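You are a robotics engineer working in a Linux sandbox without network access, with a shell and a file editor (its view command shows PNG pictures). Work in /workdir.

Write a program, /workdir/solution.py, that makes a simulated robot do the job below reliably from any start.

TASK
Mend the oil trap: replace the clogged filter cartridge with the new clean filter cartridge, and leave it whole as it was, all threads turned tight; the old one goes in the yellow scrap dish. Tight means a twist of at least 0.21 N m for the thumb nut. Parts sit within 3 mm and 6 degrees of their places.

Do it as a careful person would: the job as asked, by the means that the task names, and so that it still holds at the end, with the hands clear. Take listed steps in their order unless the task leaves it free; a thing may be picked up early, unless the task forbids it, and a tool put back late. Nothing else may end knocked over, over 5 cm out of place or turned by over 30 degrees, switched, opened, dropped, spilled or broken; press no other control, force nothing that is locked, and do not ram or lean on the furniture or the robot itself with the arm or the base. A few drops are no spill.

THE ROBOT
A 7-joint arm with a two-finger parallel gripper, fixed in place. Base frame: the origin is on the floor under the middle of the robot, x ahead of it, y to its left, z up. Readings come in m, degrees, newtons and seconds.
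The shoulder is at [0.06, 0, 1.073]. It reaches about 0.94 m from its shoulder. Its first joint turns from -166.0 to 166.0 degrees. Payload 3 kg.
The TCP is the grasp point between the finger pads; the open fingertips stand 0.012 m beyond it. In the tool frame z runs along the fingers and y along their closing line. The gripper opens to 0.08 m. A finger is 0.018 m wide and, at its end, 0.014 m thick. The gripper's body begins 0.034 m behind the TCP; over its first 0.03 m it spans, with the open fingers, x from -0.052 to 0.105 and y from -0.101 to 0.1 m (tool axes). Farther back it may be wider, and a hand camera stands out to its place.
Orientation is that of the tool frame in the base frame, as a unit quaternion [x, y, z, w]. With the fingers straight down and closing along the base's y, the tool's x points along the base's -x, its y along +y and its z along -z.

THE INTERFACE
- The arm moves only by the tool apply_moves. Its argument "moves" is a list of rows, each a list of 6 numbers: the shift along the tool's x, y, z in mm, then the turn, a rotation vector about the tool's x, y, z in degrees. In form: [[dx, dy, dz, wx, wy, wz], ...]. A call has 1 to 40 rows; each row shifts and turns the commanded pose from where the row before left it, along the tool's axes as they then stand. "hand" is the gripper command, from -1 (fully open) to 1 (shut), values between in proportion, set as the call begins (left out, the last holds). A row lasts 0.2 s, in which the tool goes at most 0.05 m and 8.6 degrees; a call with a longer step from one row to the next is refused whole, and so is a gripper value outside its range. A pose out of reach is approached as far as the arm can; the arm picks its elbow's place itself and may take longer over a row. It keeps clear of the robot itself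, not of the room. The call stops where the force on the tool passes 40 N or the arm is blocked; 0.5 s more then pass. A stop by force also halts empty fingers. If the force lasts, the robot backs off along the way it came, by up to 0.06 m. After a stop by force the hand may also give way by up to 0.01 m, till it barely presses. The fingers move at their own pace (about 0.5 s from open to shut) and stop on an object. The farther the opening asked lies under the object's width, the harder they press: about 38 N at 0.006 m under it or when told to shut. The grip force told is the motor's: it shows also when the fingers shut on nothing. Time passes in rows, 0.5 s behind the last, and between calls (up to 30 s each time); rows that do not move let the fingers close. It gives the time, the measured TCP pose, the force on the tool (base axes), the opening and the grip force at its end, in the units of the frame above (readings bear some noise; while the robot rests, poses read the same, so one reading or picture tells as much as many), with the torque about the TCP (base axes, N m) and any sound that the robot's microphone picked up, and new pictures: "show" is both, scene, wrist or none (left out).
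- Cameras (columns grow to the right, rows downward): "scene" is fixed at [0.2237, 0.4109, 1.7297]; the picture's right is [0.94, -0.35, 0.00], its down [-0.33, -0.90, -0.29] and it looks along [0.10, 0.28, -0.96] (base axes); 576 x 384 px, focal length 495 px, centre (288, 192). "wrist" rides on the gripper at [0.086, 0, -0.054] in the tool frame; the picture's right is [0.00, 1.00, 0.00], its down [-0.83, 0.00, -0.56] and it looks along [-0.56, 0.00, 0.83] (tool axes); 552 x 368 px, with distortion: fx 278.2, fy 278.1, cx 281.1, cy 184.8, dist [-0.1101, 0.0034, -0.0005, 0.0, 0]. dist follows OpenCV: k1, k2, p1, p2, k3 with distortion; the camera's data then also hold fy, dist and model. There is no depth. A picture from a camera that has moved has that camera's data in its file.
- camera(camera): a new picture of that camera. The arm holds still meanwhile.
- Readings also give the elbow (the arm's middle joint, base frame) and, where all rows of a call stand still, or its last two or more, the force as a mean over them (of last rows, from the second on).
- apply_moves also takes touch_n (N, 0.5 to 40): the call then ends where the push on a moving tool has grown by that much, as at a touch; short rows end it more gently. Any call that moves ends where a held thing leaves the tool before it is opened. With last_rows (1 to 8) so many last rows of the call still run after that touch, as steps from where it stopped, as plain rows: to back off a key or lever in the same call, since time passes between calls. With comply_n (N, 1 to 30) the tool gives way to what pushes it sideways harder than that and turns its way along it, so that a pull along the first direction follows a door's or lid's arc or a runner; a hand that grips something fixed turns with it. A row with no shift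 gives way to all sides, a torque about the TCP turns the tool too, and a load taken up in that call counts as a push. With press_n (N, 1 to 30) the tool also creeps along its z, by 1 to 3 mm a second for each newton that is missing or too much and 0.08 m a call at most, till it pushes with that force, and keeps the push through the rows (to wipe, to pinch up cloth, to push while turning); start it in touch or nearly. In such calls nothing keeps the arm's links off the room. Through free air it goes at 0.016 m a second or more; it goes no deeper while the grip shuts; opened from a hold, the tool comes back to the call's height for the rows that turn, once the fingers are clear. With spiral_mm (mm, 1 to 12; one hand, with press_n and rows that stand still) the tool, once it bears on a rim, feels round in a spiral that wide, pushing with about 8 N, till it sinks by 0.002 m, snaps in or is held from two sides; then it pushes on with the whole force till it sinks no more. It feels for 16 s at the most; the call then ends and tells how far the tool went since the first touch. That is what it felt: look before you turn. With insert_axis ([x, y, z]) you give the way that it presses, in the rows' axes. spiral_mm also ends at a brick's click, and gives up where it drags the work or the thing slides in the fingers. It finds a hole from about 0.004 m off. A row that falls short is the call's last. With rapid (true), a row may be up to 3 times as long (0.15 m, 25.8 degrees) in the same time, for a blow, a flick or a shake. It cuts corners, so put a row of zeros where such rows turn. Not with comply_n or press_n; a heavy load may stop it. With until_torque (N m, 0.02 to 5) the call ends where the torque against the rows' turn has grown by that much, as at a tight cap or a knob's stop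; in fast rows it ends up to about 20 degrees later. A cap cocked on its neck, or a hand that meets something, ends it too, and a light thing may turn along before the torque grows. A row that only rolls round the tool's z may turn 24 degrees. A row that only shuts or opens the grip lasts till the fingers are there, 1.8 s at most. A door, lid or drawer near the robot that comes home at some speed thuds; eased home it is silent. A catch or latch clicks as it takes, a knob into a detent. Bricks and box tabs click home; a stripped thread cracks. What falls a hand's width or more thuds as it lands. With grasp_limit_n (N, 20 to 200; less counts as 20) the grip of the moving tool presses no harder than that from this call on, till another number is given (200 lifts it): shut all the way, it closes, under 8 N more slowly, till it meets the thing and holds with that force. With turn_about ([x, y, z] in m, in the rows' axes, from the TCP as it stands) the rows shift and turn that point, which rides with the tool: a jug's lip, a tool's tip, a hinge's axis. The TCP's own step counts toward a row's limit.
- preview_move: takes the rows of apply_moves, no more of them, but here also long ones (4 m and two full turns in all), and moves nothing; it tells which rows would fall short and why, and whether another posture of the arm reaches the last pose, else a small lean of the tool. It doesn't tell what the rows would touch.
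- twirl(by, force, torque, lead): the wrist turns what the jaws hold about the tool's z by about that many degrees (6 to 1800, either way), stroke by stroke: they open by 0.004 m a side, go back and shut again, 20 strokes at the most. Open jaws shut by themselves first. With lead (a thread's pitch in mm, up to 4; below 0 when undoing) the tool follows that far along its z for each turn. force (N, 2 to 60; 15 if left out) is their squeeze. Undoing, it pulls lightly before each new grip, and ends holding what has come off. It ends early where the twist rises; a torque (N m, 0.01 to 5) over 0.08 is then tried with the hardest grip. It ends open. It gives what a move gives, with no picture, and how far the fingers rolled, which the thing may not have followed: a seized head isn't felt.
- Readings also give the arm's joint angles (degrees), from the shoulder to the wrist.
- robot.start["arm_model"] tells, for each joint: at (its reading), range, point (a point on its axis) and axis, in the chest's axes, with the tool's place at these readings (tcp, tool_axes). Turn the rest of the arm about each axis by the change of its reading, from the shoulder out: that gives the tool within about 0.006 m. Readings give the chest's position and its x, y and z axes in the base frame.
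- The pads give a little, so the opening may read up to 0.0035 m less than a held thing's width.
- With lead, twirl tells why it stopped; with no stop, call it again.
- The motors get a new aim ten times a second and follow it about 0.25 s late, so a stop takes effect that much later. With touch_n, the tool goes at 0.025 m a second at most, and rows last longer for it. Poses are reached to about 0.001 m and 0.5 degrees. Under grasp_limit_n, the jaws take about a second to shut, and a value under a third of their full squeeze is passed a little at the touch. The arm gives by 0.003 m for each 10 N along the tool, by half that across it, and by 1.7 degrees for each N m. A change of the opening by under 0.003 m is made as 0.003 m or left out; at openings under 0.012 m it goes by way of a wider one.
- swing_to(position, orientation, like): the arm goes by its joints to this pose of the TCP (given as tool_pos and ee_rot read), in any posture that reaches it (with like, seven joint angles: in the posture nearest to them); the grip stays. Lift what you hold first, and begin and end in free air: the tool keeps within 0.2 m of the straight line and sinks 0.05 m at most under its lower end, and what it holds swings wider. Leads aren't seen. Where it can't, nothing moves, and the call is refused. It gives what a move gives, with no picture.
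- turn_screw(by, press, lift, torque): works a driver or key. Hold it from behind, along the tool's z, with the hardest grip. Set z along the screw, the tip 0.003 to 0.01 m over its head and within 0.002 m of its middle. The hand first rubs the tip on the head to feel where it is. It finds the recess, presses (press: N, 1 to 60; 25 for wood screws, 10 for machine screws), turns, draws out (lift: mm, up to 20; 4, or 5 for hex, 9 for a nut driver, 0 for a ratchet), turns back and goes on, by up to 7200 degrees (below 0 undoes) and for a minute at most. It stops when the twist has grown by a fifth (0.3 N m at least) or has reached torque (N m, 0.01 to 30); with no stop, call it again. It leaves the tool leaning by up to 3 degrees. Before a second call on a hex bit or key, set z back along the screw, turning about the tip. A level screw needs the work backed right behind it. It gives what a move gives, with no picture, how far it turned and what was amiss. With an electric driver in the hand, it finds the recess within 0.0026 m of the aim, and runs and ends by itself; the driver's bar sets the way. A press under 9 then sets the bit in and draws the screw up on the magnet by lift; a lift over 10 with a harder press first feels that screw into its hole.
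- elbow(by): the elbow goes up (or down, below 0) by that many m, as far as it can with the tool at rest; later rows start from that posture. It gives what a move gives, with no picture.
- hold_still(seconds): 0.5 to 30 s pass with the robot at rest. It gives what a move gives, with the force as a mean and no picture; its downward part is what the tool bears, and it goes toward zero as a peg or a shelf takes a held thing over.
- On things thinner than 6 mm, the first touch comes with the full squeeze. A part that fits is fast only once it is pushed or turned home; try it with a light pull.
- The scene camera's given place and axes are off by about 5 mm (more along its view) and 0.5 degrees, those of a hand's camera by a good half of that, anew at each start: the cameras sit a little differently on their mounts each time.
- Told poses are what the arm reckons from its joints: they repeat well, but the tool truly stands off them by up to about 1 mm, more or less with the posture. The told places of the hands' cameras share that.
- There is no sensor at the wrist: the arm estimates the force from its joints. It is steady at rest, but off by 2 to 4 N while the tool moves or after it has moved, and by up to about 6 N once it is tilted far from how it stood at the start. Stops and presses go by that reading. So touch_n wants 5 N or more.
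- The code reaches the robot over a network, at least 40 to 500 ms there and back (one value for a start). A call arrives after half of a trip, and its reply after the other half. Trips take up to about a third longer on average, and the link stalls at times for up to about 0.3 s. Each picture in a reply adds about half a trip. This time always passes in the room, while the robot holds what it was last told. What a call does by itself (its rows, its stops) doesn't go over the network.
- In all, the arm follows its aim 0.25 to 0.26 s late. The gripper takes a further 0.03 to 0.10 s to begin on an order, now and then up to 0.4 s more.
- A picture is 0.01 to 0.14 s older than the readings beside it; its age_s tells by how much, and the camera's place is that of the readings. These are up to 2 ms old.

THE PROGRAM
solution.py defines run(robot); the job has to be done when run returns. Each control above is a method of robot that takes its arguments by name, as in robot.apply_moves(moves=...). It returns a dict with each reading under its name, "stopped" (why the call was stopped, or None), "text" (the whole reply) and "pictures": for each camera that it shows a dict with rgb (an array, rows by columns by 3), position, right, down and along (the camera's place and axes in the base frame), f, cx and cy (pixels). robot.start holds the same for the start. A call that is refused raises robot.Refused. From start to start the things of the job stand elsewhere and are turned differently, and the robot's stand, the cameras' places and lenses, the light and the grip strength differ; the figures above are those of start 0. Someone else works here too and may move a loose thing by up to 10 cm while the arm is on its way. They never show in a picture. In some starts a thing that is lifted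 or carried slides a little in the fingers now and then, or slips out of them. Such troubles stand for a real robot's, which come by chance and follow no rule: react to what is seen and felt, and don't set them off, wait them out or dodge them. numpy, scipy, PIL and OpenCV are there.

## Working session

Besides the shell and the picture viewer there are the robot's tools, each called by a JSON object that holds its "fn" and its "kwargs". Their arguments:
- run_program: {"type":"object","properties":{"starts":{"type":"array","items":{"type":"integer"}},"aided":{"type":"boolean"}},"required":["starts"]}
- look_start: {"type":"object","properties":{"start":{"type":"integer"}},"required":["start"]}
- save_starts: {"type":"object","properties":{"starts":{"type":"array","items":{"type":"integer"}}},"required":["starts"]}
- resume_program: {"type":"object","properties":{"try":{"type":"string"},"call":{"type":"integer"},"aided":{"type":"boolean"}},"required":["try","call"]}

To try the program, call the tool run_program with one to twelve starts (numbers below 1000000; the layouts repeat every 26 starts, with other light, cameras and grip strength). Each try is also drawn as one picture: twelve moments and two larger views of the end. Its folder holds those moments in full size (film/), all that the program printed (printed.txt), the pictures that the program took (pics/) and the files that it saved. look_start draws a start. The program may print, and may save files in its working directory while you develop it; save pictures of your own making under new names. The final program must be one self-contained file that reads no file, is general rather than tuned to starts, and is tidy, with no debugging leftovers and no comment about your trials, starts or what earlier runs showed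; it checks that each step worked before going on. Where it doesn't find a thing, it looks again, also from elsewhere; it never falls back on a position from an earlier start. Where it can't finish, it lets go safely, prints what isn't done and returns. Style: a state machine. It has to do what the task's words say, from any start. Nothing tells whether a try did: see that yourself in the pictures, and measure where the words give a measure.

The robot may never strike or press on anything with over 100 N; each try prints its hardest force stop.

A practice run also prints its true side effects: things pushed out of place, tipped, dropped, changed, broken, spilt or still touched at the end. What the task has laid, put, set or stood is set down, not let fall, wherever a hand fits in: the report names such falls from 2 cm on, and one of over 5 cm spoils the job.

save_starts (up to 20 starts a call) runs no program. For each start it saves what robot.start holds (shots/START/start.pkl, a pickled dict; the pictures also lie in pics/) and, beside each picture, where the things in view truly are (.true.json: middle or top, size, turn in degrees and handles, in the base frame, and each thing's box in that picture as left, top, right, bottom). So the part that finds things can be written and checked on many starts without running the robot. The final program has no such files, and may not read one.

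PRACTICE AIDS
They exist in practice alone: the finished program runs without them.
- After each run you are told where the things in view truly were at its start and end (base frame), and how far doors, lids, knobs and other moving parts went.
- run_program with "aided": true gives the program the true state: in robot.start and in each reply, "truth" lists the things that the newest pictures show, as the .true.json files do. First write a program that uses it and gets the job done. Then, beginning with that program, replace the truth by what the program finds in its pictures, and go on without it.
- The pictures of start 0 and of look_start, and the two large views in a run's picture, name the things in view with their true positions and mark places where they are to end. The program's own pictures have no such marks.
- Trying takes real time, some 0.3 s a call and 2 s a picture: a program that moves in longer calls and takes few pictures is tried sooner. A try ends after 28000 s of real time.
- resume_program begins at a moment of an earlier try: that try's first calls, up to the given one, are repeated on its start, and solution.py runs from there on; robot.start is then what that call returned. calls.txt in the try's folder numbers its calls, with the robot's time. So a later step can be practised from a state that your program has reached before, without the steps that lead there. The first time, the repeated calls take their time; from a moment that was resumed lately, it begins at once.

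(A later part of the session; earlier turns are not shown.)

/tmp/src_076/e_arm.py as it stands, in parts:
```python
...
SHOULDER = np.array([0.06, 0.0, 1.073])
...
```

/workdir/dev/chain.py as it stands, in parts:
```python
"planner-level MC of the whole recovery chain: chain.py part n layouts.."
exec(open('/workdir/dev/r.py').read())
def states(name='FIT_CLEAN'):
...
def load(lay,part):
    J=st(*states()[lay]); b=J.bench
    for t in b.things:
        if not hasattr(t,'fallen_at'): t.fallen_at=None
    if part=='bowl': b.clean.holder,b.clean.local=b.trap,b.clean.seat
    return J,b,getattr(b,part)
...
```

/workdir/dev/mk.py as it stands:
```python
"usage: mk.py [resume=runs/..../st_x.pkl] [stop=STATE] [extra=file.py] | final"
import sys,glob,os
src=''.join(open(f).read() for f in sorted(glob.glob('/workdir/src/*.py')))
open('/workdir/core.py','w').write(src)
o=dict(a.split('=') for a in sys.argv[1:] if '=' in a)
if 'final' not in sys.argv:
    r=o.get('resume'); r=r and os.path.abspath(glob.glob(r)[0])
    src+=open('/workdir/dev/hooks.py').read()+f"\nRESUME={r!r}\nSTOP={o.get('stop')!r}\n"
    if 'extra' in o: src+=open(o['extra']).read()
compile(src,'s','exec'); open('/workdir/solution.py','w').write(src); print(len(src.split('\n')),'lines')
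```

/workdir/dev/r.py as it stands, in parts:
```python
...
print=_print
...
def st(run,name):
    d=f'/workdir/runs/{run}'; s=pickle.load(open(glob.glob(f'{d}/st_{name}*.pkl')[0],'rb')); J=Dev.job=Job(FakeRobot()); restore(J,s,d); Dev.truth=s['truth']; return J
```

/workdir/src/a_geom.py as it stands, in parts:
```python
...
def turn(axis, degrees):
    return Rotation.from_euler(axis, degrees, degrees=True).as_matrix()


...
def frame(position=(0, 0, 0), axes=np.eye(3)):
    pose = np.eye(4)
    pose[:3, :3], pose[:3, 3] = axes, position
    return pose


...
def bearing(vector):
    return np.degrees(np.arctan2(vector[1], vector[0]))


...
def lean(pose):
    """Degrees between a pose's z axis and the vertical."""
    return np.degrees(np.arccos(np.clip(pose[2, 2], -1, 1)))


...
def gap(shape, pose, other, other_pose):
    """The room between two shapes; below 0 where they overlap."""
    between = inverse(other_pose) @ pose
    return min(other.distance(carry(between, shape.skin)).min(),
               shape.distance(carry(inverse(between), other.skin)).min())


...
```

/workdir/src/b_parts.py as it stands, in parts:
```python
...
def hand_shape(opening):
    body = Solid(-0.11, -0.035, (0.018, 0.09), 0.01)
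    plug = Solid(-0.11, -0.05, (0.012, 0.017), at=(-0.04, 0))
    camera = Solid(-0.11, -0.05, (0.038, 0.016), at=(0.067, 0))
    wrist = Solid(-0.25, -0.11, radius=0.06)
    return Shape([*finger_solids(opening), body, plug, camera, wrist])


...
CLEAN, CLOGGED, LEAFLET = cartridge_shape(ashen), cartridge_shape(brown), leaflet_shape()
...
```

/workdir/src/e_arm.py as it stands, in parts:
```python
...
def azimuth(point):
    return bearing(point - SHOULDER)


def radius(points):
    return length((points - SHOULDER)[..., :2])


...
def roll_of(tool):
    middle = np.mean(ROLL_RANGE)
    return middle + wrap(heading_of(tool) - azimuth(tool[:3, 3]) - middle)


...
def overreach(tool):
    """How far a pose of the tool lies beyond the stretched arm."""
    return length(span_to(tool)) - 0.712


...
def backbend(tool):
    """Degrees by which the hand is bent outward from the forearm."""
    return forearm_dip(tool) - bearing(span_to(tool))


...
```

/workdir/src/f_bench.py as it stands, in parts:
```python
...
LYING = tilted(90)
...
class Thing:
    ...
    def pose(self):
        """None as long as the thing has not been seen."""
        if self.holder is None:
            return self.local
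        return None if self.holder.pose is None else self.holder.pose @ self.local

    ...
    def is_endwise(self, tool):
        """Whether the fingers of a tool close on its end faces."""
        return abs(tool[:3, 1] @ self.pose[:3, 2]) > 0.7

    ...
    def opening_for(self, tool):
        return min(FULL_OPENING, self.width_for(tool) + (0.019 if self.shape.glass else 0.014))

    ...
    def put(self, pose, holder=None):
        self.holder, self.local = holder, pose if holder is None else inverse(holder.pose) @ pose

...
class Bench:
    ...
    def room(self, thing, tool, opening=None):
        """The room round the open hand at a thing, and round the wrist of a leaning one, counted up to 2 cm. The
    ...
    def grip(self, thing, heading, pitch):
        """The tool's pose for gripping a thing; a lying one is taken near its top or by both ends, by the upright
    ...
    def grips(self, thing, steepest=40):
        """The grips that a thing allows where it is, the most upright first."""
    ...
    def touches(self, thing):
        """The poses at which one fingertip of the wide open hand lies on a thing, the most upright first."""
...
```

```bash
cd /workdir && cat > /tmp/g11.py <<'E'
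exec(open('/workdir/dev/r.py').read())
for run,c in (('076_start505',(0.708,0.581)),('063_start360',(0.612,0.679))):
    f=sorted(glob.glob(f'/workdir/runs/{run}/st_*READY*'))[0]
    J=st(run,os.path.basename(f)[3:-4]); b=J.bench
    for d in np.arange(-0.004,0.0161,0.002):
        p=np.array([*c,0.728]); p+=d*turn('z',azimuth(p))[:,0]; b.clean.put(frame(p))
        print('%.3f'%radius(p),[(round(180-lean(g)),round(roll_of(g)),round(b.room(b.clean,g)*1000)) for g in b.grips(b.clean)], '| 50:',[(round(roll_of(g)),round(b.room(b.clean,g)*1000)) for g in b.grips(b.clean,50) if lean(g)<135])
E
python3 /tmp/g11.py; python3 - <<'E'
import glob,json,numpy as np
for f in sorted(glob.glob('/workdir/shots/*/pics/*scene*.true.json')):
    n=int(f.split('/')[3])
    if n%26 in (11,22):
        T=json.load(open(f)); T=T if isinstance(T,list) else T.get('things',T)
        print(n,n%26,[(t['centre'],round(float(np.hypot(t['centre'][0]-0.06,t['centre'][1])),3)) for t in T if 'clean' in t['name']])
E
```

```text
0.866 [(30, 15, 20), (30, 5, 20), (40, 35, 12), (40, 25, 12), (40, 15, 12), (40, -15, 9), (40, 165, 9), (40, -25, 5), (40, 155, 5)] | 50: [(165, 16), (145, 9), (155, 10)]
0.868 [(30, 15, 20), (30, 5, 20), (40, 35, 12), (40, 25, 12), (40, 15, 12)] | 50: [(165, 16), (145, 10), (155, 10)]
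0.870 [(30, 5, 20), (40, 25, 12), (40, 15, 12)] | 50: [(165, 16), (175, 15), (145, 10), (155, 10)]
0.872 [(40, 25, 12), (40, 15, 12)] | 50: [(175, 20), (165, 16), (145, 10), (155, 10)]
0.874 [(40, 25, 12), (40, 15, 12)] | 50: [(175, 20), (165, 17), (155, 10), (145, 8)]
0.876 [(40, 25, 12), (40, 15, 12)] | 50: [(175, 20), (165, 18), (155, 11)]
0.878 [(40, 15, 12)] | 50: [(175, 20), (165, 19), (155, 13)]
0.880 [(40, 15, 12)] | 50: [(175, 20), (165, 20), (155, 14)]
0.882 [] | 50: [(165, 19), (175, 17), (155, 16)]
0.884 [] | 50: [(165, 15), (175, 8)]
0.886 [] | 50: []
0.871 [(30, 175, 17), (30, -5, 15), (30, 5, 14), (40, -5, 8), (40, 175, 8)] | 50: []
0.873 [(40, -5, 8), (40, 175, 8), (40, 25, 5)] | 50: []
0.875 [(40, -5, 8), (40, 25, 6), (40, 175, 8)] | 50: []
0.877 [(40, 25, 7), (40, -5, 6), (40, 175, 6)] | 50: []
0.879 [(40, 5, 6)] | 50: []
0.881 [(40, 5, 7)] | 50: []
0.883 [] | 50: []
0.885 [] | 50: []
0.887 [] | 50: []
0.889 [] | 50: []
0.891 [] | 50: []
11 11 [([0.708, 0.581, 0.753], 0.87)]
204 22 [([0.612, 0.679, 0.753], 0.875)]
219 11 [([0.708, 0.581, 0.753], 0.87)]
22 22 [([0.612, 0.68, 0.753], 0.876)]
230 22 [([0.612, 0.68, 0.753], 0.876)]
245 11 [([0.708, 0.581, 0.753], 0.87)]
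256 22 [([0.612, 0.679, 0.753], 0.875)]
271 11 [([0.708, 0.581, 0.753], 0.87)]
282 22 [([0.612, 0.679, 0.753], 0.875)]
297 11 [([0.708, 0.581, 0.753], 0.87)]
37 11 [([0.708, 0.581, 0.753], 0.87)]
```

```bash
cd /workdir && python3 dev/mk.py stop=UNDO_NUTS && ls -d runs/0[4-7]* | awk -F'start' '{l=$2%26; if (l==11||l==25) print $0, l}'
```

```text
2435 lines
runs/041_start25 25
runs/043_start25 25
runs/046_start25 25
runs/047_start25 25
runs/048_start311 25
runs/049_start323 11
runs/050_start323 11
runs/057_start337 25
runs/061_start349 11
runs/062_start349 11
runs/063_start363 25
runs/064_start375 11
runs/065_start389 25
runs/068_start401 11
runs/073_start415 25
runs/074_start415 25
runs/075_start505 11
runs/076_start505 11
```

{"fn": "run_program", "kwargs": {"starts": [505,401,323,363,360,366,312,19], "aided": true}}

```text
start 505: the program ran to its end; ended at 70 s after 28 calls; force stops 0; side effects: none; picture: runs/077_start505/film.png
truly, at the start (base frame, m): oil trap base middle [0.457, 0.556, 0.787], turned -21.0 degrees; clean filter cartridge middle [0.708, 0.581, 0.753], turned -162.0 degrees; trap bowl middle [0.457, 0.556, 0.788], turned -21.0 degrees; clamp bar middle [0.457, 0.556, 0.827], turned -21.0 degrees; thumb nut middle [0.405, 0.576, 0.84], turned -21.0 degrees; thumb nut middle [0.509, 0.536, 0.84], turned -21.0 degrees; clogged filter cartridge middle [0.457, 0.556, 0.78], turned -21.0 degrees; yellow scrap dish top [0.27, 0.685, 0.732], turned 0.0 degrees
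truly, at the end (base frame, m): oil trap base middle [0.457, 0.556, 0.787], turned -21.0 degrees; clean filter cartridge middle [0.588, 0.483, 0.753], turned -129.0 degrees; trap bowl middle [0.457, 0.556, 0.788], turned -21.0 degrees; clamp bar middle [0.457, 0.556, 0.827], turned -21.0 degrees; thumb nut middle [0.405, 0.576, 0.84], turned -21.0 degrees; thumb nut middle [0.509, 0.536, 0.84], turned -21.0 degrees; clogged filter cartridge middle [0.457, 0.556, 0.78], turned -21.0 degrees; yellow scrap dish top [0.27, 0.685, 0.732], turned 0.0 degrees; parts board middle [0.46, 0.605, 0.727], turned 0.0 degrees; yellow toner plug middle [0.784, 0.642, 0.726], turned -180.0 degrees; purple toner plug middle [0.827, 0.642, 0.726], turned -180.0 degrees; yellow toner plug middle [0.805, 0.702, 0.726], turned -180.0 degrees; red toner plug middle [0.869, 0.642, 0.726], turned -180.0 degrees; purple toner plug middle [0.848, 0.702, 0.726], turned -180.0 degrees; orange toner plug middle [0.912, 0.642, 0.726], turned -180.0 degrees; red toner plug middle [0.89, 0.702, 0.726], turned -180.0 degrees
calls 28 sim 69s real 110s cpu 21s

start 401: the program ran to its end; ended at 66 s after 27 calls; force stops 0; side effects: none; picture: runs/077_start401/film.png
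truly, at the start (base frame, m): oil trap base middle [0.457, 0.556, 0.787], turned -21.0 degrees; clean filter cartridge middle [0.708, 0.581, 0.753], turned -162.0 degrees; trap bowl middle [0.457, 0.556, 0.788], turned -21.0 degrees; clamp bar middle [0.457, 0.556, 0.827], turned -21.0 degrees; thumb nut middle [0.405, 0.576, 0.84], turned -21.0 degrees; thumb nut middle [0.509, 0.536, 0.84], turned -21.0 degrees; clogged filter cartridge middle [0.457, 0.556, 0.78], turned -21.0 degrees; yellow scrap dish top [0.27, 0.685, 0.732], turned 0.0 degrees; purple face towel middle [0.024, 0.7, 0.743], its own corners [[-0.054, 0.628, 0.728], [0.103, 0.622, 0.739], [0.095, 0.764, 0.753], [-0.032, 0.716, 0.763]], 29% lying open; white towel dish middle [0.025, 0.7, 0.74], turned 0.0 degrees
truly, at the end (base frame, m): oil trap base middle [0.457, 0.556, 0.787], turned -21.0 degrees; clean filter cartridge middle [0.588, 0.481, 0.753], turned -101.0 degrees; trap bowl middle [0.457, 0.556, 0.788], turned -21.0 degrees; clamp bar middle [0.457, 0.556, 0.827], turned -21.0 degrees; thumb nut middle [0.405, 0.576, 0.84], turned -21.0 degrees; thumb nut middle [0.509, 0.536, 0.84], turned -21.0 degrees; clogged filter cartridge middle [0.457, 0.556, 0.78], turned -21.0 degrees; yellow scrap dish top [0.27, 0.685, 0.732], turned 0.0 degrees; parts board middle [0.46, 0.605, 0.727], turned 0.0 degrees; yellow toner plug middle [0.784, 0.642, 0.726], turned -180.0 degrees; purple toner plug middle [0.827, 0.642, 0.726], turned -180.0 degrees; yellow toner plug middle [0.805, 0.702, 0.726], turned -180.0 degrees; red toner plug middle [0.869, 0.642, 0.726], turned -180.0 degrees; purple toner plug middle [0.848, 0.702, 0.726], turned -180.0 degrees; orange toner plug middle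 [0.912, 0.642, 0.726], turned -180.0 degrees; red toner plug middle [0.89, 0.702, 0.726], turned -180.0 degrees
calls 27 sim 66s real 104s cpu 21s

start 323: the program ran to its end; ended at 73 s after 28 calls; force stops 0; side effects: none; picture: runs/077_start323/film.png
truly, at the start (base frame, m): oil trap base middle [0.457, 0.556, 0.787], turned -21.0 degrees; clean filter cartridge middle [0.708, 0.581, 0.753], turned -162.0 degrees; trap bowl middle [0.457, 0.556, 0.788], turned -21.0 degrees; clamp bar middle [0.457, 0.556, 0.827], turned -21.0 degrees; thumb nut middle [0.405, 0.576, 0.84], turned -21.0 degrees; thumb nut middle [0.509, 0.536, 0.84], turned -21.0 degrees; clogged filter cartridge middle [0.457, 0.556, 0.78], turned -21.0 degrees; yellow scrap dish top [0.27, 0.685, 0.732], turned 0.0 degrees
truly, at the end (base frame, m): oil trap base middle [0.457, 0.556, 0.787], turned -21.0 degrees; clean filter cartridge middle [0.584, 0.484, 0.753], turned -101.0 degrees; trap bowl middle [0.457, 0.556, 0.788], turned -21.0 degrees; clamp bar middle [0.457, 0.556, 0.827], turned -21.0 degrees; thumb nut middle [0.405, 0.576, 0.84], turned -21.0 degrees; thumb nut middle [0.509, 0.536, 0.84], turned -21.0 degrees; clogged filter cartridge middle [0.457, 0.556, 0.78], turned -21.0 degrees; yellow scrap dish top [0.27, 0.685, 0.732], turned 0.0 degrees; parts board middle [0.46, 0.605, 0.727], turned 0.0 degrees; yellow toner plug middle [0.784, 0.642, 0.726], turned -180.0 degrees; purple toner plug middle [0.827, 0.642, 0.726], turned -180.0 degrees; yellow toner plug middle [0.806, 0.702, 0.726], turned 180.0 degrees; red toner plug middle [0.869, 0.642, 0.726], turned -180.0 degrees; purple toner plug middle [0.848, 0.702, 0.726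], turned 180.0 degrees; orange toner plug middle [0.912, 0.642, 0.726], turned -180.0 degrees; scrap dish middle [0.27, 0.685, 0.74], turned 0.0 degrees
calls 28 sim 72s real 105s cpu 20s

start 363: the program ran to its end; ended at 35 s after 11 calls; force stops 0; side effects: none; picture: runs/077_start363/film.png
truly, at the start (base frame, m): oil trap base middle [0.261, 0.606, 0.787], turned 34.0 degrees; clean filter cartridge middle [0.488, 0.582, 0.753], turned -1.0 degrees; trap bowl middle [0.261, 0.606, 0.788], turned 34.0 degrees; clamp bar middle [0.261, 0.606, 0.827], turned 34.0 degrees; thumb nut middle [0.214, 0.575, 0.84], turned 34.0 degrees; thumb nut middle [0.308, 0.637, 0.84], turned 34.0 degrees; clogged filter cartridge middle [0.261, 0.606, 0.78], turned 34.0 degrees; yellow scrap dish top [0.061, 0.729, 0.732], turned 1.0 degrees
truly, at the end (base frame, m): oil trap base middle [0.261, 0.606, 0.787], turned 34.0 degrees; clean filter cartridge middle [0.488, 0.582, 0.753], turned -1.0 degrees; trap bowl middle [0.261, 0.606, 0.788], turned 34.0 degrees; clamp bar middle [0.261, 0.606, 0.827], turned 34.0 degrees; thumb nut middle [0.214, 0.575, 0.84], turned 34.0 degrees; thumb nut middle [0.308, 0.637, 0.84], turned 34.0 degrees; clogged filter cartridge middle [0.261, 0.606, 0.78], turned 34.0 degrees; yellow scrap dish top [0.061, 0.729, 0.732], turned 1.0 degrees; parts board middle [0.252, 0.651, 0.727], turned 1.0 degrees; scrap dish middle [0.061, 0.729, 0.74], turned 1.0 degrees; oil trap leaflet middle [0.285, 0.973, 0.853], turned -3.0 degrees; yellow toner plug middle [0.584, 0.692, 0.726], turned -180.0 degrees
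calls 11 sim 34s real 70s cpu 17s

start 360: the program ran to its end; ended at 68 s after 27 calls; force stops 0; side effects: none; picture: runs/077_start360/film.png
truly, at the start (base frame, m): oil trap base middle [0.42, 0.641, 0.787], turned -5.0 degrees; clean filter cartridge middle [0.612, 0.679, 0.753], turned -132.0 degrees; trap bowl middle [0.42, 0.641, 0.788], turned -5.0 degrees; clamp bar middle [0.42, 0.641, 0.827], turned -5.0 degrees; thumb nut middle [0.364, 0.647, 0.84], turned -5.0 degrees; thumb nut middle [0.476, 0.636, 0.84], turned -5.0 degrees; clogged filter cartridge middle [0.42, 0.641, 0.78], turned -5.0 degrees; yellow scrap dish top [0.332, 0.759, 0.732], turned -90.0 degrees
truly, at the end (base frame, m): oil trap base middle [0.42, 0.641, 0.787], turned -5.0 degrees; clean filter cartridge middle [0.214, 0.549, 0.753], turned -98.0 degrees; trap bowl middle [0.42, 0.641, 0.788], turned -5.0 degrees; clamp bar middle [0.42, 0.641, 0.827], turned -5.0 degrees; thumb nut middle [0.364, 0.647, 0.84], turned -5.0 degrees; thumb nut middle [0.476, 0.636, 0.84], turned -5.0 degrees; clogged filter cartridge middle [0.42, 0.641, 0.78], turned -5.0 degrees; yellow scrap dish top [0.332, 0.759, 0.732], turned -90.0 degrees; scrap dish middle [0.332, 0.759, 0.74], turned -90.0 degrees; parts board middle [0.434, 0.67, 0.727], turned 0.0 degrees; purple face towel middle [-0.026, 0.75, 0.743], its own corners [[-0.104, 0.678, 0.728], [0.053, 0.672, 0.739], [0.045, 0.814, 0.753], [-0.082, 0.766, 0.763]], 29% lying open; white towel dish middle [-0.025, 0.75, 0.74], turned 0.0 degrees; oil trap leaflet middle [0.328, 0.973, 0.853], turned 3.0 degrees
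calls 27 sim 68s real 102s cpu 20s

start 366: the program ran to its end; ended at 135 s after 51 calls; force stops 0; side effects: none; picture: runs/077_start366/film.png
truly, at the start (base frame, m): oil trap base middle [0.321, 0.636, 0.787], turned -12.0 degrees; clean filter cartridge middle [0.506, 0.746, 0.753], turned 67.0 degrees; trap bowl middle [0.321, 0.636, 0.788], turned -12.0 degrees; clamp bar middle [0.321, 0.636, 0.827], turned -12.0 degrees; thumb nut middle [0.267, 0.648, 0.84], turned -12.0 degrees; thumb nut middle [0.376, 0.625, 0.84], turned -12.0 degrees; clogged filter cartridge middle [0.321, 0.636, 0.78], turned -12.0 degrees; yellow scrap dish top [0.179, 0.787, 0.732], turned 0.0 degrees
truly, at the end (base frame, m): oil trap base middle [0.321, 0.636, 0.787], turned -12.0 degrees; clean filter cartridge middle [0.48, 0.589, 0.753], turned 95.0 degrees; trap bowl middle [0.321, 0.636, 0.788], turned -12.0 degrees; clamp bar middle [0.321, 0.636, 0.827], turned -12.0 degrees; thumb nut middle [0.267, 0.648, 0.84], turned -12.0 degrees; thumb nut middle [0.376, 0.625, 0.84], turned -12.0 degrees; clogged filter cartridge middle [0.321, 0.636, 0.78], turned -12.0 degrees; yellow scrap dish top [0.179, 0.787, 0.732], turned 0.0 degrees; parts board middle [0.37, 0.707, 0.727], turned 0.0 degrees; yellow toner plug middle [0.684, 0.742, 0.726], turned -180.0 degrees; purple toner plug middle [0.727, 0.742, 0.726], turned -180.0 degrees; yellow toner plug middle [0.706, 0.802, 0.726], turned 180.0 degrees; red toner plug middle [0.769, 0.742, 0.726], turned -180.0 degrees; purple toner plug middle [0.748, 0.802, 0.726], turned 180.0 degrees; scrap dish middle [0.179, 0.787, 0.74], turned 0.0 degrees; orange toner plug middle [0.812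, 0.742, 0.726], turned -180.0 degrees
Trying to stand the clean cartridge within reach: the arm did not get where it was sent (stopped in row 4: the held thing left the tool; the commanded pose is now the measured one).
calls 51 sim 135s real 175s cpu 45s

start 312: the program ran to its end; ended at 239 s after 73 calls; force stops 0; side effects: none; picture: runs/077_start312/film.png
truly, at the start (base frame, m): oil trap base middle [0.326, 0.672, 0.787], turned 18.0 degrees; clean filter cartridge middle [0.593, 0.614, 0.739], turned 86.0 degrees; trap bowl middle [0.326, 0.672, 0.788], turned 18.0 degrees; clamp bar middle [0.326, 0.672, 0.827], turned 18.0 degrees; thumb nut middle [0.273, 0.654, 0.84], turned 18.0 degrees; thumb nut middle [0.379, 0.689, 0.84], turned 18.0 degrees; clogged filter cartridge middle [0.326, 0.672, 0.78], turned 18.0 degrees; yellow scrap dish top [0.12, 0.785, 0.732], turned 0.0 degrees
truly, at the end (base frame, m): oil trap base middle [0.326, 0.672, 0.787], turned 18.0 degrees; clean filter cartridge middle [0.732, 0.622, 0.739], turned 87.0 degrees; trap bowl middle [0.326, 0.672, 0.788], turned 18.0 degrees; clamp bar middle [0.326, 0.672, 0.827], turned 18.0 degrees; thumb nut middle [0.273, 0.654, 0.84], turned 18.0 degrees; thumb nut middle [0.379, 0.689, 0.84], turned 18.0 degrees; clogged filter cartridge middle [0.326, 0.672, 0.78], turned 18.0 degrees; yellow scrap dish top [0.12, 0.785, 0.732], turned 0.0 degrees; yellow toner plug middle [0.634, 0.742, 0.726], turned -180.0 degrees; purple toner plug middle [0.677, 0.742, 0.726], turned -180.0 degrees; red toner plug middle [0.719, 0.742, 0.726], turned -180.0 degrees; orange toner plug middle [0.762, 0.742, 0.726], turned -180.0 degrees; yellow toner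 plug middle [0.656, 0.802, 0.726], turned 180.0 degrees; purple toner plug middle [0.698, 0.802, 0.726], turned 180.0 degrees; blue toner plug middle [0.804, 0.742, 0.726], turned -180.0 degrees; red toner plug middle [0.74, 0.802, 0.726], turned 180.0 degrees
Trying to stand the clean cartridge within reach: the arm did not get where it was sent (stopped in row 6: the held thing left the tool; the commanded pose is now the measured one).
Trying to stand the clean cartridge within reach: the hand cannot get at the clean cartridge.
Trying to stand the clean cartridge within reach: the hand cannot get at the clean cartridge.
Trying to stand the clean cartridge within reach: the hand cannot get at the clean cartridge.
Trying to stand the clean cartridge within reach: the hand cannot get at the clean cartridge.
Trying to stand the clean cartridge within reach: the hand cannot get at the clean cartridge.
Trying to stand the clean cartridge within reach: the hand cannot get at the clean cartridge.
Trying to stand the clean cartridge within reach: the hand cannot get at the clean cartridge.
Not done: stand the clean cartridge within reach; bring the trap within reach; take off the thumb nuts; take off the clamp bar; take off the bowl; put the clogged cartridge in the scrap dish; fit the clean cartridge; gather the fallen parts; fit the bowl; fit the clamp bar; screw on the thumb nuts; tighten the thumb nuts; put the trap back; check the work.
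calls 73 sim 239s real 260s cpu 90s

start 19: the program ran to its end; ended at 70 s after 28 calls; force stops 0; side effects: none; picture: runs/077_start19/film.png
truly, at the start (base frame, m): oil trap base middle [0.354, 0.68, 0.787], turned 37.0 degrees; clean filter cartridge middle [0.538, 0.716, 0.753], turned -4.0 degrees; trap bowl middle [0.354, 0.68, 0.788], turned 37.0 degrees; clamp bar middle [0.354, 0.68, 0.827], turned 37.0 degrees; thumb nut middle [0.309, 0.646, 0.84], turned 37.0 degrees; thumb nut middle [0.398, 0.713, 0.84], turned 37.0 degrees; clogged filter cartridge middle [0.354, 0.68, 0.78], turned 37.0 degrees; yellow scrap dish top [0.163, 0.798, 0.732], turned -4.0 degrees
truly, at the end (base frame, m): oil trap base middle [0.354, 0.68, 0.787], turned 37.0 degrees; clean filter cartridge middle [0.217, 0.682, 0.753], turned -53.0 degrees; trap bowl middle [0.354, 0.68, 0.788], turned 37.0 degrees; clamp bar middle [0.354, 0.68, 0.827], turned 37.0 degrees; thumb nut middle [0.309, 0.646, 0.84], turned 37.0 degrees; thumb nut middle [0.398, 0.713, 0.84], turned 37.0 degrees; clogged filter cartridge middle [0.354, 0.68, 0.78], turned 37.0 degrees; yellow scrap dish top [0.163, 0.798, 0.732], turned -4.0 degrees; scrap dish middle [0.163, 0.798, 0.74], turned -4.0 degrees; parts board middle [0.346, 0.704, 0.727], turned -4.0 degrees; oil trap leaflet middle [0.317, 1.002, 0.853], turned 4.0 degrees; purple face towel middle [-0.076, 0.8, 0.743], its own corners [[-0.154, 0.728, 0.728], [0.003, 0.722, 0.739], [-0.005, 0.864, 0.753], [-0.132, 0.816, 0.763]], 29% lying open; white towel dish middle [-0.075, 0.8, 0.74], turned 0.0 degrees
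calls 28 sim 69s real 108s cpu 21s
```

```bash
cd /workdir && grep -l "leant" runs/077*/log.txt; W=200 dev/lg 077_start312 12 50 all | cut -c1-220 | head -70; W=200 dev/lg 077_start505 12 22 all
```

```text
[12 37] . apply 25 [ 139.4 2.3 -110.2 0.2 0. 193.9] {} -> [ 533.5 548. 1010. ] F [-1.5, 1.9, -1.8] w 0.0801
[13 37] spot clean cartridge 0.61 [0.61, 0.61, 0.58] err [ 1. 1. -0.1] tilt 90.0/90
[14 43] . apply 14 [ 24.9 -77.1 -0.1 0.2 0.2 -109.9] {} -> [ 627.8 534.7 1009.9] F [0.3, 1.8, -2.7] w 0.0801
[15 43] spot clean cartridge 0.79 [0.79, 0.79, 0.7] err [ 0.3 2.2 -0.1] tilt 90.0/90
[15 43] seek clean cartridge err [ 0.3 2.2 -0.1] tilt 90.0/90
[16 47] . apply 1 [0. 0. 0. 0. 0. 0.] {'hand': -0.3, gl: 200} -> [ 627.8 534.7 1009.8] F [0.2, 1.9, -2.8] w 0.0519
[17 49] . apply 5 [-63.2 -71. 119.9 2.8 20.1 -15.8] {} -> [600.7 616. 882. ] F [0.2, 2.5, -2.9] w 0.0519
[18 49] spot clean cartridge 1.08 [1.08] err [ 0.5 0.8 -0.1] tilt 90.0/90
[19 50] . apply 1 [ 0.4 1.6 0.1 0. -0. -0.3] {} -> [601.2 614.2 882.1] F [-0.2, 3.0, -3.0] w 0.0519
[20 57] . apply 30 [-48.3 0.1 132.3 -0. -0. -0.2] {'touch_n': 11} -> [600.5 613.8 740.4] F [-0.9, 2.3, -4.1] w 0.0519
[22 58] . apply 1 [0. 0. 0. 0. 0. 0.] {'hand': 1.0, gl: 25} -> [600.8 613.9 740.7] F [-1.4, 1.9, -2.7] w 0.037
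[22 58] clasp clean cartridge w 0.037 err [ 0.1 0.5 -0.1] tilt 90.0/90 tool-err [ 0.1 -0.5 0.1] local [-31.3 0. -9.5]
[23 70] !! TRUE clean cartridge in hand [ 36.5 -3. 157.4 11. ] [0.681, 0.611, 0.75] 101 83.0
[23 70] . apply 20 [-251.9 257.5 -249. -29.3 0.1 80.3] {} -> [600.4 614. 887.1] F [-0.8, 2.4, -2.6] w 0.0191 ['heard: thud', 'stopped in row 6: the held thing left the tool; the commanded pose is now 
[23 70] PRINT Trying to stand the clean cartridge within reach: the arm did not get where it was sent (stopped in row 6: the held thing left the tool; the commanded pose is now the measured one).
[23 70] ===== RECOVER
[24 70] !! TRUE clean cartridge at rest [107.3 -8.6 -14. 90. ] [0.7, 0.606, 0.739] 90 87.0
[24 70] . apply 1 [0. 0. 0. 0. 0. 0.] {'hand': -0.3, gl: 200} -> [600.4 614. 887.1] F [-0.9, 2.4, -2.7] w 0.0521
[25 71] . apply 1 [0. 0. 0. 0. 0. 0.] {} -> [600.4 614. 887.1] F [-1.0, 2.4, -2.6] w 0.0521
[26 76] . apply 19 [ 48.6 72.1 -120.5 -22. -19.9 123.9] {} -> [ 534.3 546. 1010.1] F [-1.3, 0.3, -2.9] w 0.0521
[28 80] . apply 14 [ 22.9 -76.8 0.1 -0.1 0. -110.1] {} -> [ 626.7 535.7 1009.8] F [-1.0, 1.4, -3.0] w 0.0521
[30 85] . apply 24 [-33.8 92.7 -0.2 -0.1 -0. 190.1] {} -> [ 505. 645.4 1009.7] F [-0.3, 0.7, -2.2] w 0.0521
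[31 85] spot_tumbled clean cartridge 1.08 [1.09, 1.02, 1.14, 1.01] err [ 0.8 0.2 -0.4] tilt 90.0/90 round [0.5927, 0.6146, 0.753] 0.16
[32 101] . apply 10 [-118.9 -98. 119.9 -0. 0.1 -74.4] {} -> [637.2 546. 889.6] F [-0.3, 1.6, -2.8] w 0.0521
[34 105] . apply 14 [ 19. -10.3 -0.2 0.1 -0. -109.8] {} -> [650.3 525.4 889.6] F [-1.9, 1.2, -5.1] w 0.0521
[36 110] . apply 24 [-10.9 28.7 -0.2 -0.2 -0.2 190.2] {} -> [616.7 563.6 890. ] F [-1.2, 1.4, -3.8] w 0.0521
[37 110] spot_tumbled clean cartridge 1.12 [0.99, 1.13, 1.13] err [ 0.3 -0.2 -0.5] tilt 90.0/90 round [0.7008, 0.6062, 0.7386] 0.05
[37 110] seek clean cartridge err [ 0.3 -0.2 -0.5] tilt 90.0/90
[38 121] . apply 2 [0. 0. 0. 0. 0. 0.] {'touch_n': 22} -> [616.8 563.4 889.8] F [-1.4, 1.5, -3.6] w 0.0521
[38 121] ===== READY_CARTRIDGE
[39 122] . apply 1 [0. 0. 0. 0. 0. 0.] {'hand': -1, gl: 200} -> [616.7 563.4 889.8] F [-1.3, 1.5, -3.6] w 0.0801
[40 130] . apply 32 [ 47.8 -169.2 23.8 72.5 39.4 -197.7] {} -> [697. 559.7 882.9] F [-1.7, 0.4, -3.6] w 0.0801
[41 130] spot clean cartridge 1.13 [1.13] err [ 0.6 0. -0.5] tilt 90.0/90
[42 131] . apply 1 [ 0.5 0.2 0.4 -0.1 -0.2 0.2] {} -> [699.2 559.1 883.2] F [-0.2, 0.7, -3.7] w 0.0801
[43 136] . apply 22 [-66.4 0. 78.3 0.1 0.1 -0. ] {'touch_n': 11} -> [696.8 559.3 780.5] F [-1.2, 1.0, -2.2] w 0.0801
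[44 138] . apply 8 [-7.9 0.1 10.4 0.1 0.1 -0. ] {'touch_n': 7} -> [697.4 559.9 771.9] F [-1.1, 2.7, -2.3] w 0.0801 ["stopped in row 8: the force on the tool changed by as much as was asked; the comman
[45 144] !! TRUE clean cartridge at rest [31.4 16. 0.5 -0. ] [0.732, 0.622, 0.739] 90 87.0
[45 144] . apply 24 [-72.1 0. -60.3 0. 0. 0. ] {'press_n': 7, 'insert_axis': [-0.64, -0.0, 0.77]} -> [610.2 562. 735.3] F [9.6, 0.3, 9.4] w 0.0801
[46 150] !! TRUE clean cartridge at rest [125.6 12.8 0.5 0. ] [0.732, 0.622, 0.739] 90 87.0
[46 150] . apply 31 [ 96.4 0. -111.9 0. 0. 0. ] {'touch_n': 22} -> [606. 562.3 874.7] F [0.0, 2.1, -3.1] w 0.0801
[47 152] . apply 3 [ 8.6 0.2 -3.6 0. 0.8 0. ] {'touch_n': 22} -> [610.4 561.5 882.2] F [-0.9, 1.6, -2.2] w 0.0801
[48 157] . apply 22 [-39.3 22.5 -18.3 -44.3 -40.7 119.3] {} -> [585.8 586.6 890.4] F [-1.0, 1.0, -1.7] w 0.0801
[50 160] . apply 14 [ 13.6 -20. 0.2 0.1 -0.1 -110.2] {} -> [612. 574.5 890.5] F [-3.0, 1.8, -3.6] w 0.0801
[12 39] . apply 24 [ 98.7 -55.2 -110.4 0. 0. 187.5] {} -> [ 639.7 521.9 1009.4] F [0.5, -0.1, -0.3] w 0.08
[13 39] spot clean cartridge 1.18 [1.18] err [ 0.2 1.2 -0. ]
[13 39] seek clean cartridge err [ 0.2 1.2 -0. ]
[14 40] . apply 1 [0. 0. 0. 0. 0. 0.] {'hand': -0.3, gl: 200} -> [ 639.7 522.2 1009.4] F [0.6, -0.1, -0.3] w 0.0519
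[15 43] . apply 9 [-49.2 -18.1 131. -8.5 -40.1 -23.1] {} -> [707.4 582.8 896.1] F [2.0, -0.5, 0.0] w 0.0519
[16 43] spot clean cartridge 1.16 [1.16] err [ 0.5 1.8 -0. ]
[17 44] . apply 1 [-0.4 -0.5 0.3 0.1 0. -0.1] {} -> [708.2 584. 895.8] F [2.3, -0.6, 0.3] w 0.0519
[18 45] . apply 1 [ 0.2 -0.8 -1.3 0.3 0. -0.2] {} -> [708.9 582.2 897.6] F [2.7, -1.1, -0.1] w 0.0519
[19 51] . apply 27 [82.2 0.6 98.3 -0.2 -0. 0.1] {'touch_n': 11} -> [708.4 582.1 768.1] F [0.8, -0.6, 0.0] w 0.0519
[21 53] . apply 1 [0. 0. 0. 0. 0. 0.] {'hand': 1.0, gl: 25} -> [708.6 581. 768.4] F [1.3, -0.2, -0.6] w 0.0371
[21 53] clasp clean cartridge w 0.0371 err [ 0.8 1.6 -0. ] tilt 0.0/1 tool-err [-1.4 -0.1 1.2] local [25.4 -0. 31.4]
[22 58] . apply 11 [ -0.3 99.5 -182. -19.8 0.1 -23.6] {} -> [588. 484.5 908.8] F [1.1, -0.6, -0.9] w 0.0371
```

View /workdir/runs/077_start312/film.png

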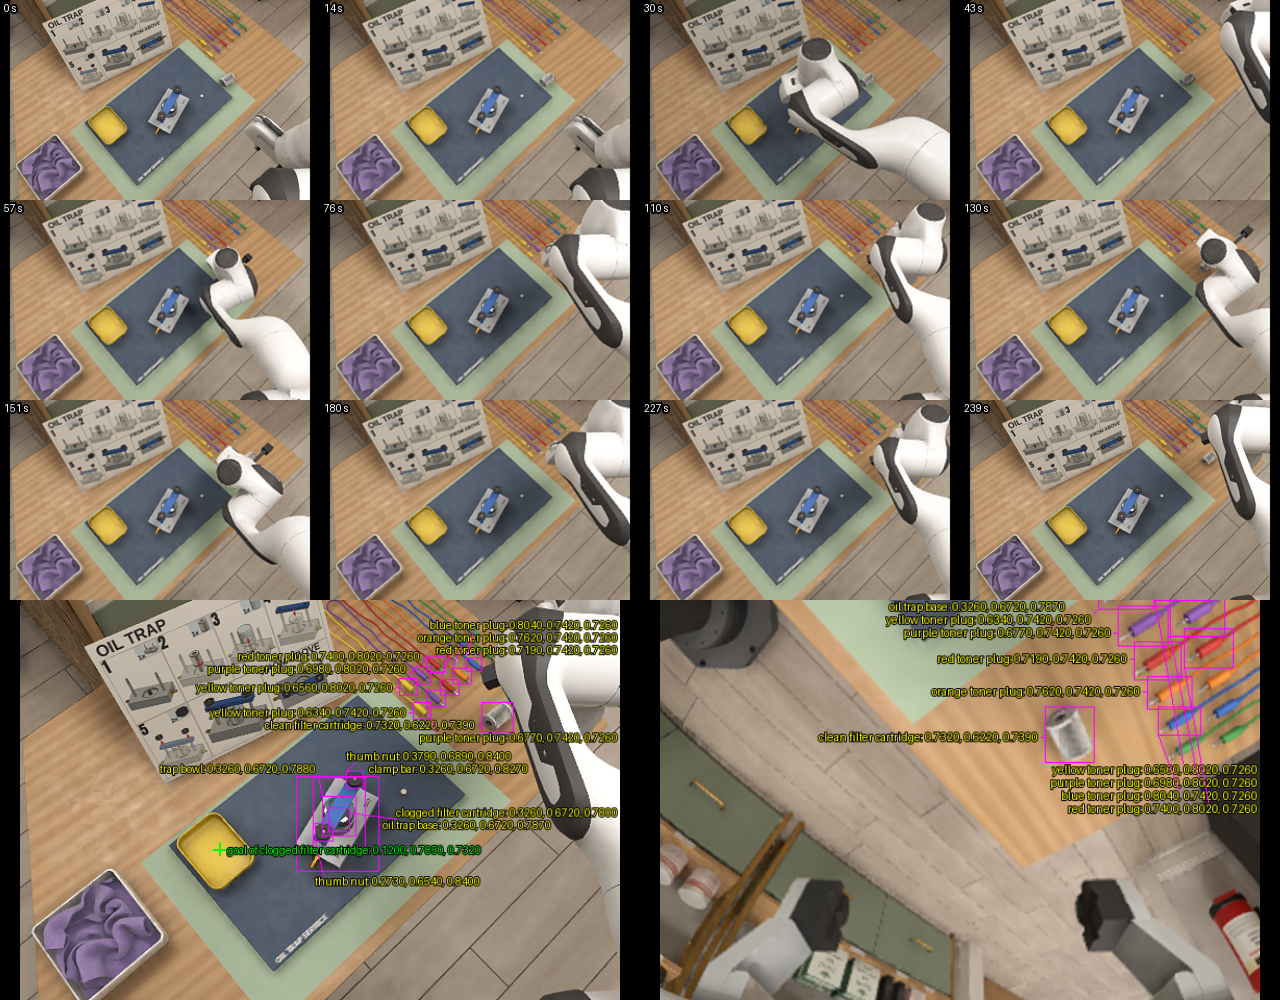

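```bash
cd /workdir && cat > /tmp/g0.py <<'E'
exec(open('/workdir/dev/r.py').read())
J=st('077_start312','038_READY'); b=J.bench; c=b.clean
print(c.middle,c.pose[:3,2],radius(c.middle))
print([(round(180-lean(g)),round(roll_of(g)),round(b.room(c,g)*1000),c.is_endwise(g)) for g in b.grips(c,60)])
for h in (0,90,180,270):
  for p in (40,50,60,-40,-50,-60):
    g=b.grip(c,bearing(c.pose[:3,2])+h,p)
    if overreach(g)<0.03: print(h,p,'%.3f'%overreach(g),round(backbend(g)),round(roll_of(g)),'%.3f'%b.room(c,g),'%.3f'%gap(hand_shape(c.opening_for(g)),g,c.shape,c.pose))
# reach by attitude
for steep in (40,50,60):
  out=[]
  for a in range(0,360,30):
    for r in np.arange(0.94,0.75,-0.005):
        m=SHOULDER+r*turn('z',43)[:,0]; m[2]=0.739
        c.put(frame(m,turn('z',43+a)@LYING)@frame(-CLEAN.middle))
        if next(b.grips(c,steep),None) is not None: break
    out.append('%.3f'%r)
  print(steep,out)
out=[]
for a in range(0,360,30):
    for r in np.arange(0.96,0.75,-0.005):
        m=SHOULDER+r*turn('z',43)[:,0]; m[2]=0.739
        c.put(frame(m,turn('z',43+a)@LYING)@frame(-CLEAN.middle))
        if next(b.touches(c),None) is not None: break
    out.append('%.3f'%r)
print('touch',out)
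E
python3 /tmp/g0.py
```

```text
[0.7  0.61 0.74] [ 1.   -0.04  0.  ] 0.8814812286874748
[]
0 -50 0.027 -49 -45 -0.028 0.000
0 -60 0.025 -47 -45 -0.046 -0.001
90 -40 0.027 -52 45 -0.009 0.007
90 -50 0.021 -48 45 -0.028 0.007
90 -60 0.018 -47 45 -0.046 0.007
180 50 0.027 -49 135 0.012 0.000
180 60 0.025 -47 135 -0.000 -0.001
270 40 0.027 -52 225 0.020 0.007
270 50 0.021 -48 225 0.012 0.007
270 60 0.018 -47 225 -0.000 0.007
40 ['0.855', '0.845', '0.870', '0.880', '0.870', '0.870', '0.880', '0.860', '0.870', '0.880', '0.870', '0.845']
50 ['0.855', '0.845', '0.875', '0.880', '0.870', '0.880', '0.885', '0.860', '0.875', '0.880', '0.870', '0.845']
60 ['0.855', '0.845', '0.880', '0.880', '0.870', '0.880', '0.885', '0.860', '0.880', '0.880', '0.870', '0.845']
touch ['0.885', '0.900', '0.880', '0.840', '0.885', '0.910', '0.885', '0.900', '0.880', '0.840', '0.885', '0.910']
```

```bash
cd /workdir && for f in $(grep -l "'press_n': 7," runs/*/log.txt); do echo $f; grep -B6 -A1 "'press_n': 7," $f | grep -E "spot|TRUE|press_n" | cut -c1-170; done | tail -120
```

```text
runs/039_start29/log.txt
[198 368] spot clamp bar 1.04 [1.04] err [0.8 0.5 0. ] tilt 0.0/0 dyaw 0.2 (0.0s)
[202 381] !! TRUE clamp bar at rest [-59.8 -33.5  -0.   -0. ] [0.232, 0.401, 0.726] 0 -1.0
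[202 381]   . apply 18 [17.1 67.9 -0.1  0.   0.   0. ] {'press_n': 7, 'insert_axis': [-0.0, -0.0, 1.0]} -> [230.8 399.9 743.9] F [1.3, 0.8, 6.6] w 0.0 []
[203 387] !! TRUE clamp bar at rest [ 1.1  3.  -0.  -0. ] [0.232, 0.401, 0.726] 0 -1.0
runs/040_start46/log.txt
[297 582] spot first thumb nut 1.23 [1.23] err [-0.2 -0.1  0.5] tilt 0.0/0 yaw -5.0 (0.0s)
[301 593] !! TRUE first thumb nut at rest [-14.8  10.1  -0.5   1. ] [0.355, 0.719, 0.735] 1 -4.0
[301 593]   . apply 7 [-12.6  23.7  -0.2   0.    0.    0. ] {'press_n': 7, 'insert_axis': [-0.0, -0.0, 1.0]} -> [300.4 719.3 754.8] F [2.5, -0.9, 7.6] w 0.08 []
[302 600] !! TRUE first thumb nut at rest [ 9.9 -2.1 -0.5  0. ] [0.355, 0.719, 0.735] 0 -4.0
runs/048_start302/log.txt
[198 376] spot clamp bar 1.03 [1.03] err [-0.4  0.7  0. ] tilt 0.0/0 dyaw -0.6 (0.0s)
[202 387] !! TRUE clamp bar at rest [ 4.4 -4.7 -0.  -0. ] [0.411, 0.617, 0.734] 0 -57.0
[202 387]   . apply 9 [ 29.7 -16.4   0.   -0.   -0.   -0. ] {'press_n': 7, 'insert_axis': [-0.0, -0.0, 1.0]} -> [475.1 611.9 751.8] F [-3.0, 1.0, 9.3] w 0.0798 []
[203 393] !! TRUE clamp bar at rest [-18.9  19.3  -0.    0. ] [0.411, 0.617, 0.734] 0 -57.0
runs/049_start318/log.txt
[180 378] spot clogged cartridge 1.04 [1.04] err [ 0.1  0.4 -0.1] tilt 90.0/90 (0.0s)
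[184 390] !! TRUE clogged cartridge at rest [ 21.9 -14.4  -0.9  -0. ] [0.309, 0.608, 0.746] 90 60.0
[184 390]   . apply 8 [ 26.1 -14.9   0.1  -0.    0.    0. ] {'press_n': 7, 'insert_axis': [-0.0, -0.0, 1.0]} -> [271.5 585.1 776.3] F [-6.1, 2.8, 7.8] w 0.0795 []
[185 395] !! TRUE clogged cartridge at rest [-4.2 -0.4 -0.9  0. ] [0.309, 0.608, 0.746] 90 60.0
runs/068_start402/log.txt
[411 877] spot first thumb nut 0.96 [0.96] err [-1.5  0.8 -1.7] tilt 33.7/40 yaw -110.0 (0.0s)
[415 888] !! TRUE first thumb nut at rest [-1.5 -3.8  2.7  9.3] [0.689, 0.136, 0.74] 43 -109.0
[415 888]   . apply 11 [ 34.9 -25.6   0.    0.   -0.    0. ] {'press_n': 7, 'insert_axis': [-0.0, -0.0, 1.0]} -> [648.3  71.9 747.1] F [-0.6, -1.0, 1.9] w 0.0796 []
[416 894] !! TRUE first thumb nut at rest [34.1 22.   2.9  9.5] [0.689, 0.136, 0.74] 43 -109.0
[420 904] spot first thumb nut 0.71 [0.71, 0.71, 0.71] err [-2.   1.5 -4.5] tilt 0.0/43 yaw -109.0 (0.5s)
[423 913] !! TRUE first thumb nut at rest [ 3.  -0.5  3.5 39. ] [0.69, 0.137, 0.739] 39 -114.0
[424 915] !! TRUE first thumb nut at rest [-9.  -1.5  6.5 89. ] [0.678, 0.136, 0.742] 89 -97.0
[424 915]   . apply 7 [23.8  3.1 -0.2  0.  -0.   0. ] {'press_n': 7, 'insert_axis': [-0.0, -0.0, 1.0]} -> [669.8  89.3 767.5] F [-1.2, -3.5, 6.3] w 0.0794 []
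[425 920] !! TRUE first thumb nut at rest [15.9 -3.   5.5 90. ] [0.678, 0.135, 0.741] 90 -96.0
[436 946] spot first thumb nut 1.13 [1.13] err [-0.8  0.3  0.6] tilt 90.0/90 yaw -96.0 (0.0s)
[440 955] !! TRUE first thumb nut at rest [-3.2  0.7  1.4 17. ] [0.674, 0.136, 0.743] 107 -89.0
[440 955]   . apply 3 [ 6.4  7.7 -0.   0.   0.  -0. ] {'press_n': 7, 'insert_axis': [-0.0, -0.0, 1.0]} -> [637.1 170.4 768.1] F [-0.1, -3.6, 9.3] w 0.0798 []
[441 961] !! TRUE first thumb nut at rest [ 19.4  -1.9  -2.6 -45. ] [0.687, 0.134, 0.739] 45 -119.0
runs/068_start403/log.txt
[355 800] spot clamp bar 0.99 [0.99] err [0.  0.1 0. ] tilt 0.0/0 dyaw -0.3 (0.0s)
[359 811] !! TRUE clamp bar at rest [18.  -8.1 -0.  -0. ] [0.493, 0.532, 0.734] 0 -4.0
[359 811]   . apply 7 [  6.5 -26.    0.    0.    0.    0. ] {'press_n': 7, 'insert_axis': [-0.0, -0.0, 1.0]} -> [513.5 521.5 752.5] F [-5.0, 0.8, 7.9] w 0.0794 []
[360 817] !! TRUE clamp bar at rest [-6.1  4.1  0.  -0. ] [0.493, 0.532, 0.734] 0 -4.0
runs/068_start404/log.txt
[293 595] spot clamp bar 0.99 [0.99] err [-1.   0.2  0. ] tilt 0.0/0 dyaw 0.5 (0.0s)
[297 606] !! TRUE clamp bar at rest [ 17.  -16.2  -0.   -0. ] [0.313, 0.627, 0.734] 0 1.0
[297 606]   . apply 9 [ 31.9 -11.7   0.1   0.    0.   -0. ] {'press_n': 7, 'insert_axis': [-0.0, -0.0, 1.0]} -> [276.9 600.9 751.5] F [-2.2, 1.9, 5.2] w 0.0798 []
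[298 612] !! TRUE clamp bar at rest [-6.7  8.   0.  -0. ] [0.313, 0.627, 0.734] 0 1.0
runs/068_start406/log.txt
[270 537] spot bowl 1.66 [1.66] err [-0.8  2.8  1. ] tilt 90.0/90 (0.3s)
[274 546] !! TRUE bowl at rest [  0.8 -11.8   6.   15. ] [0.259, 0.789, 0.763] 105 8.0
[274 546]   . apply 6 [19.1 10.9 -0.1 -0.  -0.  -0. ] {'press_n': 7, 'insert_axis': [-0.0, -0.0, 1.0]} -> [220.7 756.6 802.4] F [-2.6, 4.1, 11.1] w 0.08 []
[275 550] !! TRUE bowl at rest [-0.7 21.1 -1.  -2. ] [0.259, 0.8, 0.756] 88 3.0
[298 586] spot bowl 1.64 [1.64] err [-0.5  2.7  1. ] tilt 90.0/90 (0.4s)
[302 595] !! TRUE bowl at rest [  1.5 -11.7   6.   16. ] [0.26, 0.79, 0.763] 106 7.0
[302 595]   . apply 6 [19.1 10.9  0.   0.   0.  -0. ] {'press_n': 7, 'insert_axis': [-0.0, -0.0, 1.0]} -> [220.6 757.9 803.3] F [-2.0, 6.0, 11.8] w 0.08 []
[303 599] !! TRUE bowl at rest [-0.7 24.4 -1.  -2. ] [0.259, 0.804, 0.756] 88 3.0
[313 608] spot bowl 1.51 [1.51] err [-0.9  4.   1. ] tilt 90.0/88 (0.3s)
[317 619] !! TRUE bowl at rest [  1.9 -19.    8.   24. ] [0.26, 0.789, 0.765] 114 9.0
[317 619]   . apply 8 [22.9 19.4 -0.1  0.   0.   0. ] {'press_n': 7, 'insert_axis': [-0.0, -0.0, 1.0]} -> [225.4 750.  806.2] F [-2.4, 5.5, 13.7] w 0.08 []
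[318 623] !! TRUE bowl at rest [-1.1 33.  -1.  -2. ] [0.259, 0.81, 0.756] 88 2.0
[371 714] spot bowl 1.36 [1.36] err [0.1 2.  1. ] tilt 90.0/88 (0.3s)
[375 724] !! TRUE bowl at rest [  1.9 -22.   10.   31. ] [0.261, 0.79, 0.767] 121 11.0
[375 724]   . apply 10 [-0.2 38.  -0.3  0.  -0.   0. ] {'press_n': 7, 'insert_axis': [-0.0, -0.0, 1.0]} -> [263.6 729.8 806.7] F [-2.4, 2.2, 11.6] w 0.08 []
[376 728] !! TRUE bowl at rest [-17.1  51.   -3.  -10. ] [0.244, 0.825, 0.754] 80 7.0
runs/074_start417/log.txt
[240 534] spot bowl 1.26 [1.26] err [-0.8  1.4  1. ] tilt 90.0/90 (0.3s)
[244 545] !! TRUE bowl at rest [ -4.2  21.6  13.  -35. ] [0.598, 0.32, 0.77] 55 -102.0
[244 545]   . apply 11 [-36.4  20.9   0.    0.    0.    0. ] {'press_n': 7, 'insert_axis': [-0.0, -0.0, 1.0]} -> [549.1 353.4 807. ] F [-0.2, -1.8, 10.9] w 0.0801 []
[245 549] !! TRUE bowl at rest [  8.7 -41.5   0.   -0. ] [0.601, 0.298, 0.757] 90 -166.0
[250 557] spot bowl 1.34 [1.34] err [ 0.5  1.9 -0. ] tilt 90.0/90 (0.3s)
[254 568] !! TRUE bowl at rest [ -3.5  20.1  13.  -34. ] [0.598, 0.32, 0.77] 56 -101.0
[254 568]   . apply 11 [-36.3  21.1  -0.2   0.    0.    0. ] {'press_n': 7, 'insert_axis': [-0.0, -0.0, 1.0]} -> [547.5 355.  805.1] F [0.6, -3.0, 9.3] w 0.0801 []
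[255 572] !! TRUE bowl at rest [ 11.4 -41.2  -1.   -0. ] [0.603, 0.299, 0.756] 90 -167.0
[260 580] spot bowl 1.24 [1.24] err [0.1 2.3 1. ] tilt 90.0/90 (0.3s)
[264 591] !! TRUE bowl at rest [ -4.1  19.7  13.  -34. ] [0.599, 0.321, 0.77] 56 -101.0
[264 591]   . apply 11 [-36.4  20.9  -0.2   0.    0.    0. ] {'press_n': 7, 'insert_axis': [-0.0, -0.0, 1.0]} -> [548.7 355.5 806. ] F [1.4, -1.7, 8.7] w 0.0801 []
[265 595] !! TRUE bowl at rest [-65.  -61.6   0.   -0. ] [0.528, 0.28, 0.757] 90 14.0
runs/077_start312/log.txt
[41 130] spot clean cartridge 1.13 [1.13] err [ 0.6  0.  -0.5] tilt 90.0/90 (0.0s)
[45 144] !! TRUE clean cartridge at rest [31.4 16.   0.5 -0. ] [0.732, 0.622, 0.739] 90 87.0
[45 144]   . apply 24 [-72.1   0.  -60.3   0.    0.    0. ] {'press_n': 7, 'insert_axis': [-0.64, -0.0, 0.77]} -> [610.2 562.  735.3] F [9.6, 0.3, 9.4] w 0.0801 []
[46 150] !! TRUE clean cartridge at rest [125.6  12.8   0.5   0. ] [0.732, 0.622, 0.739] 90 87.0
```

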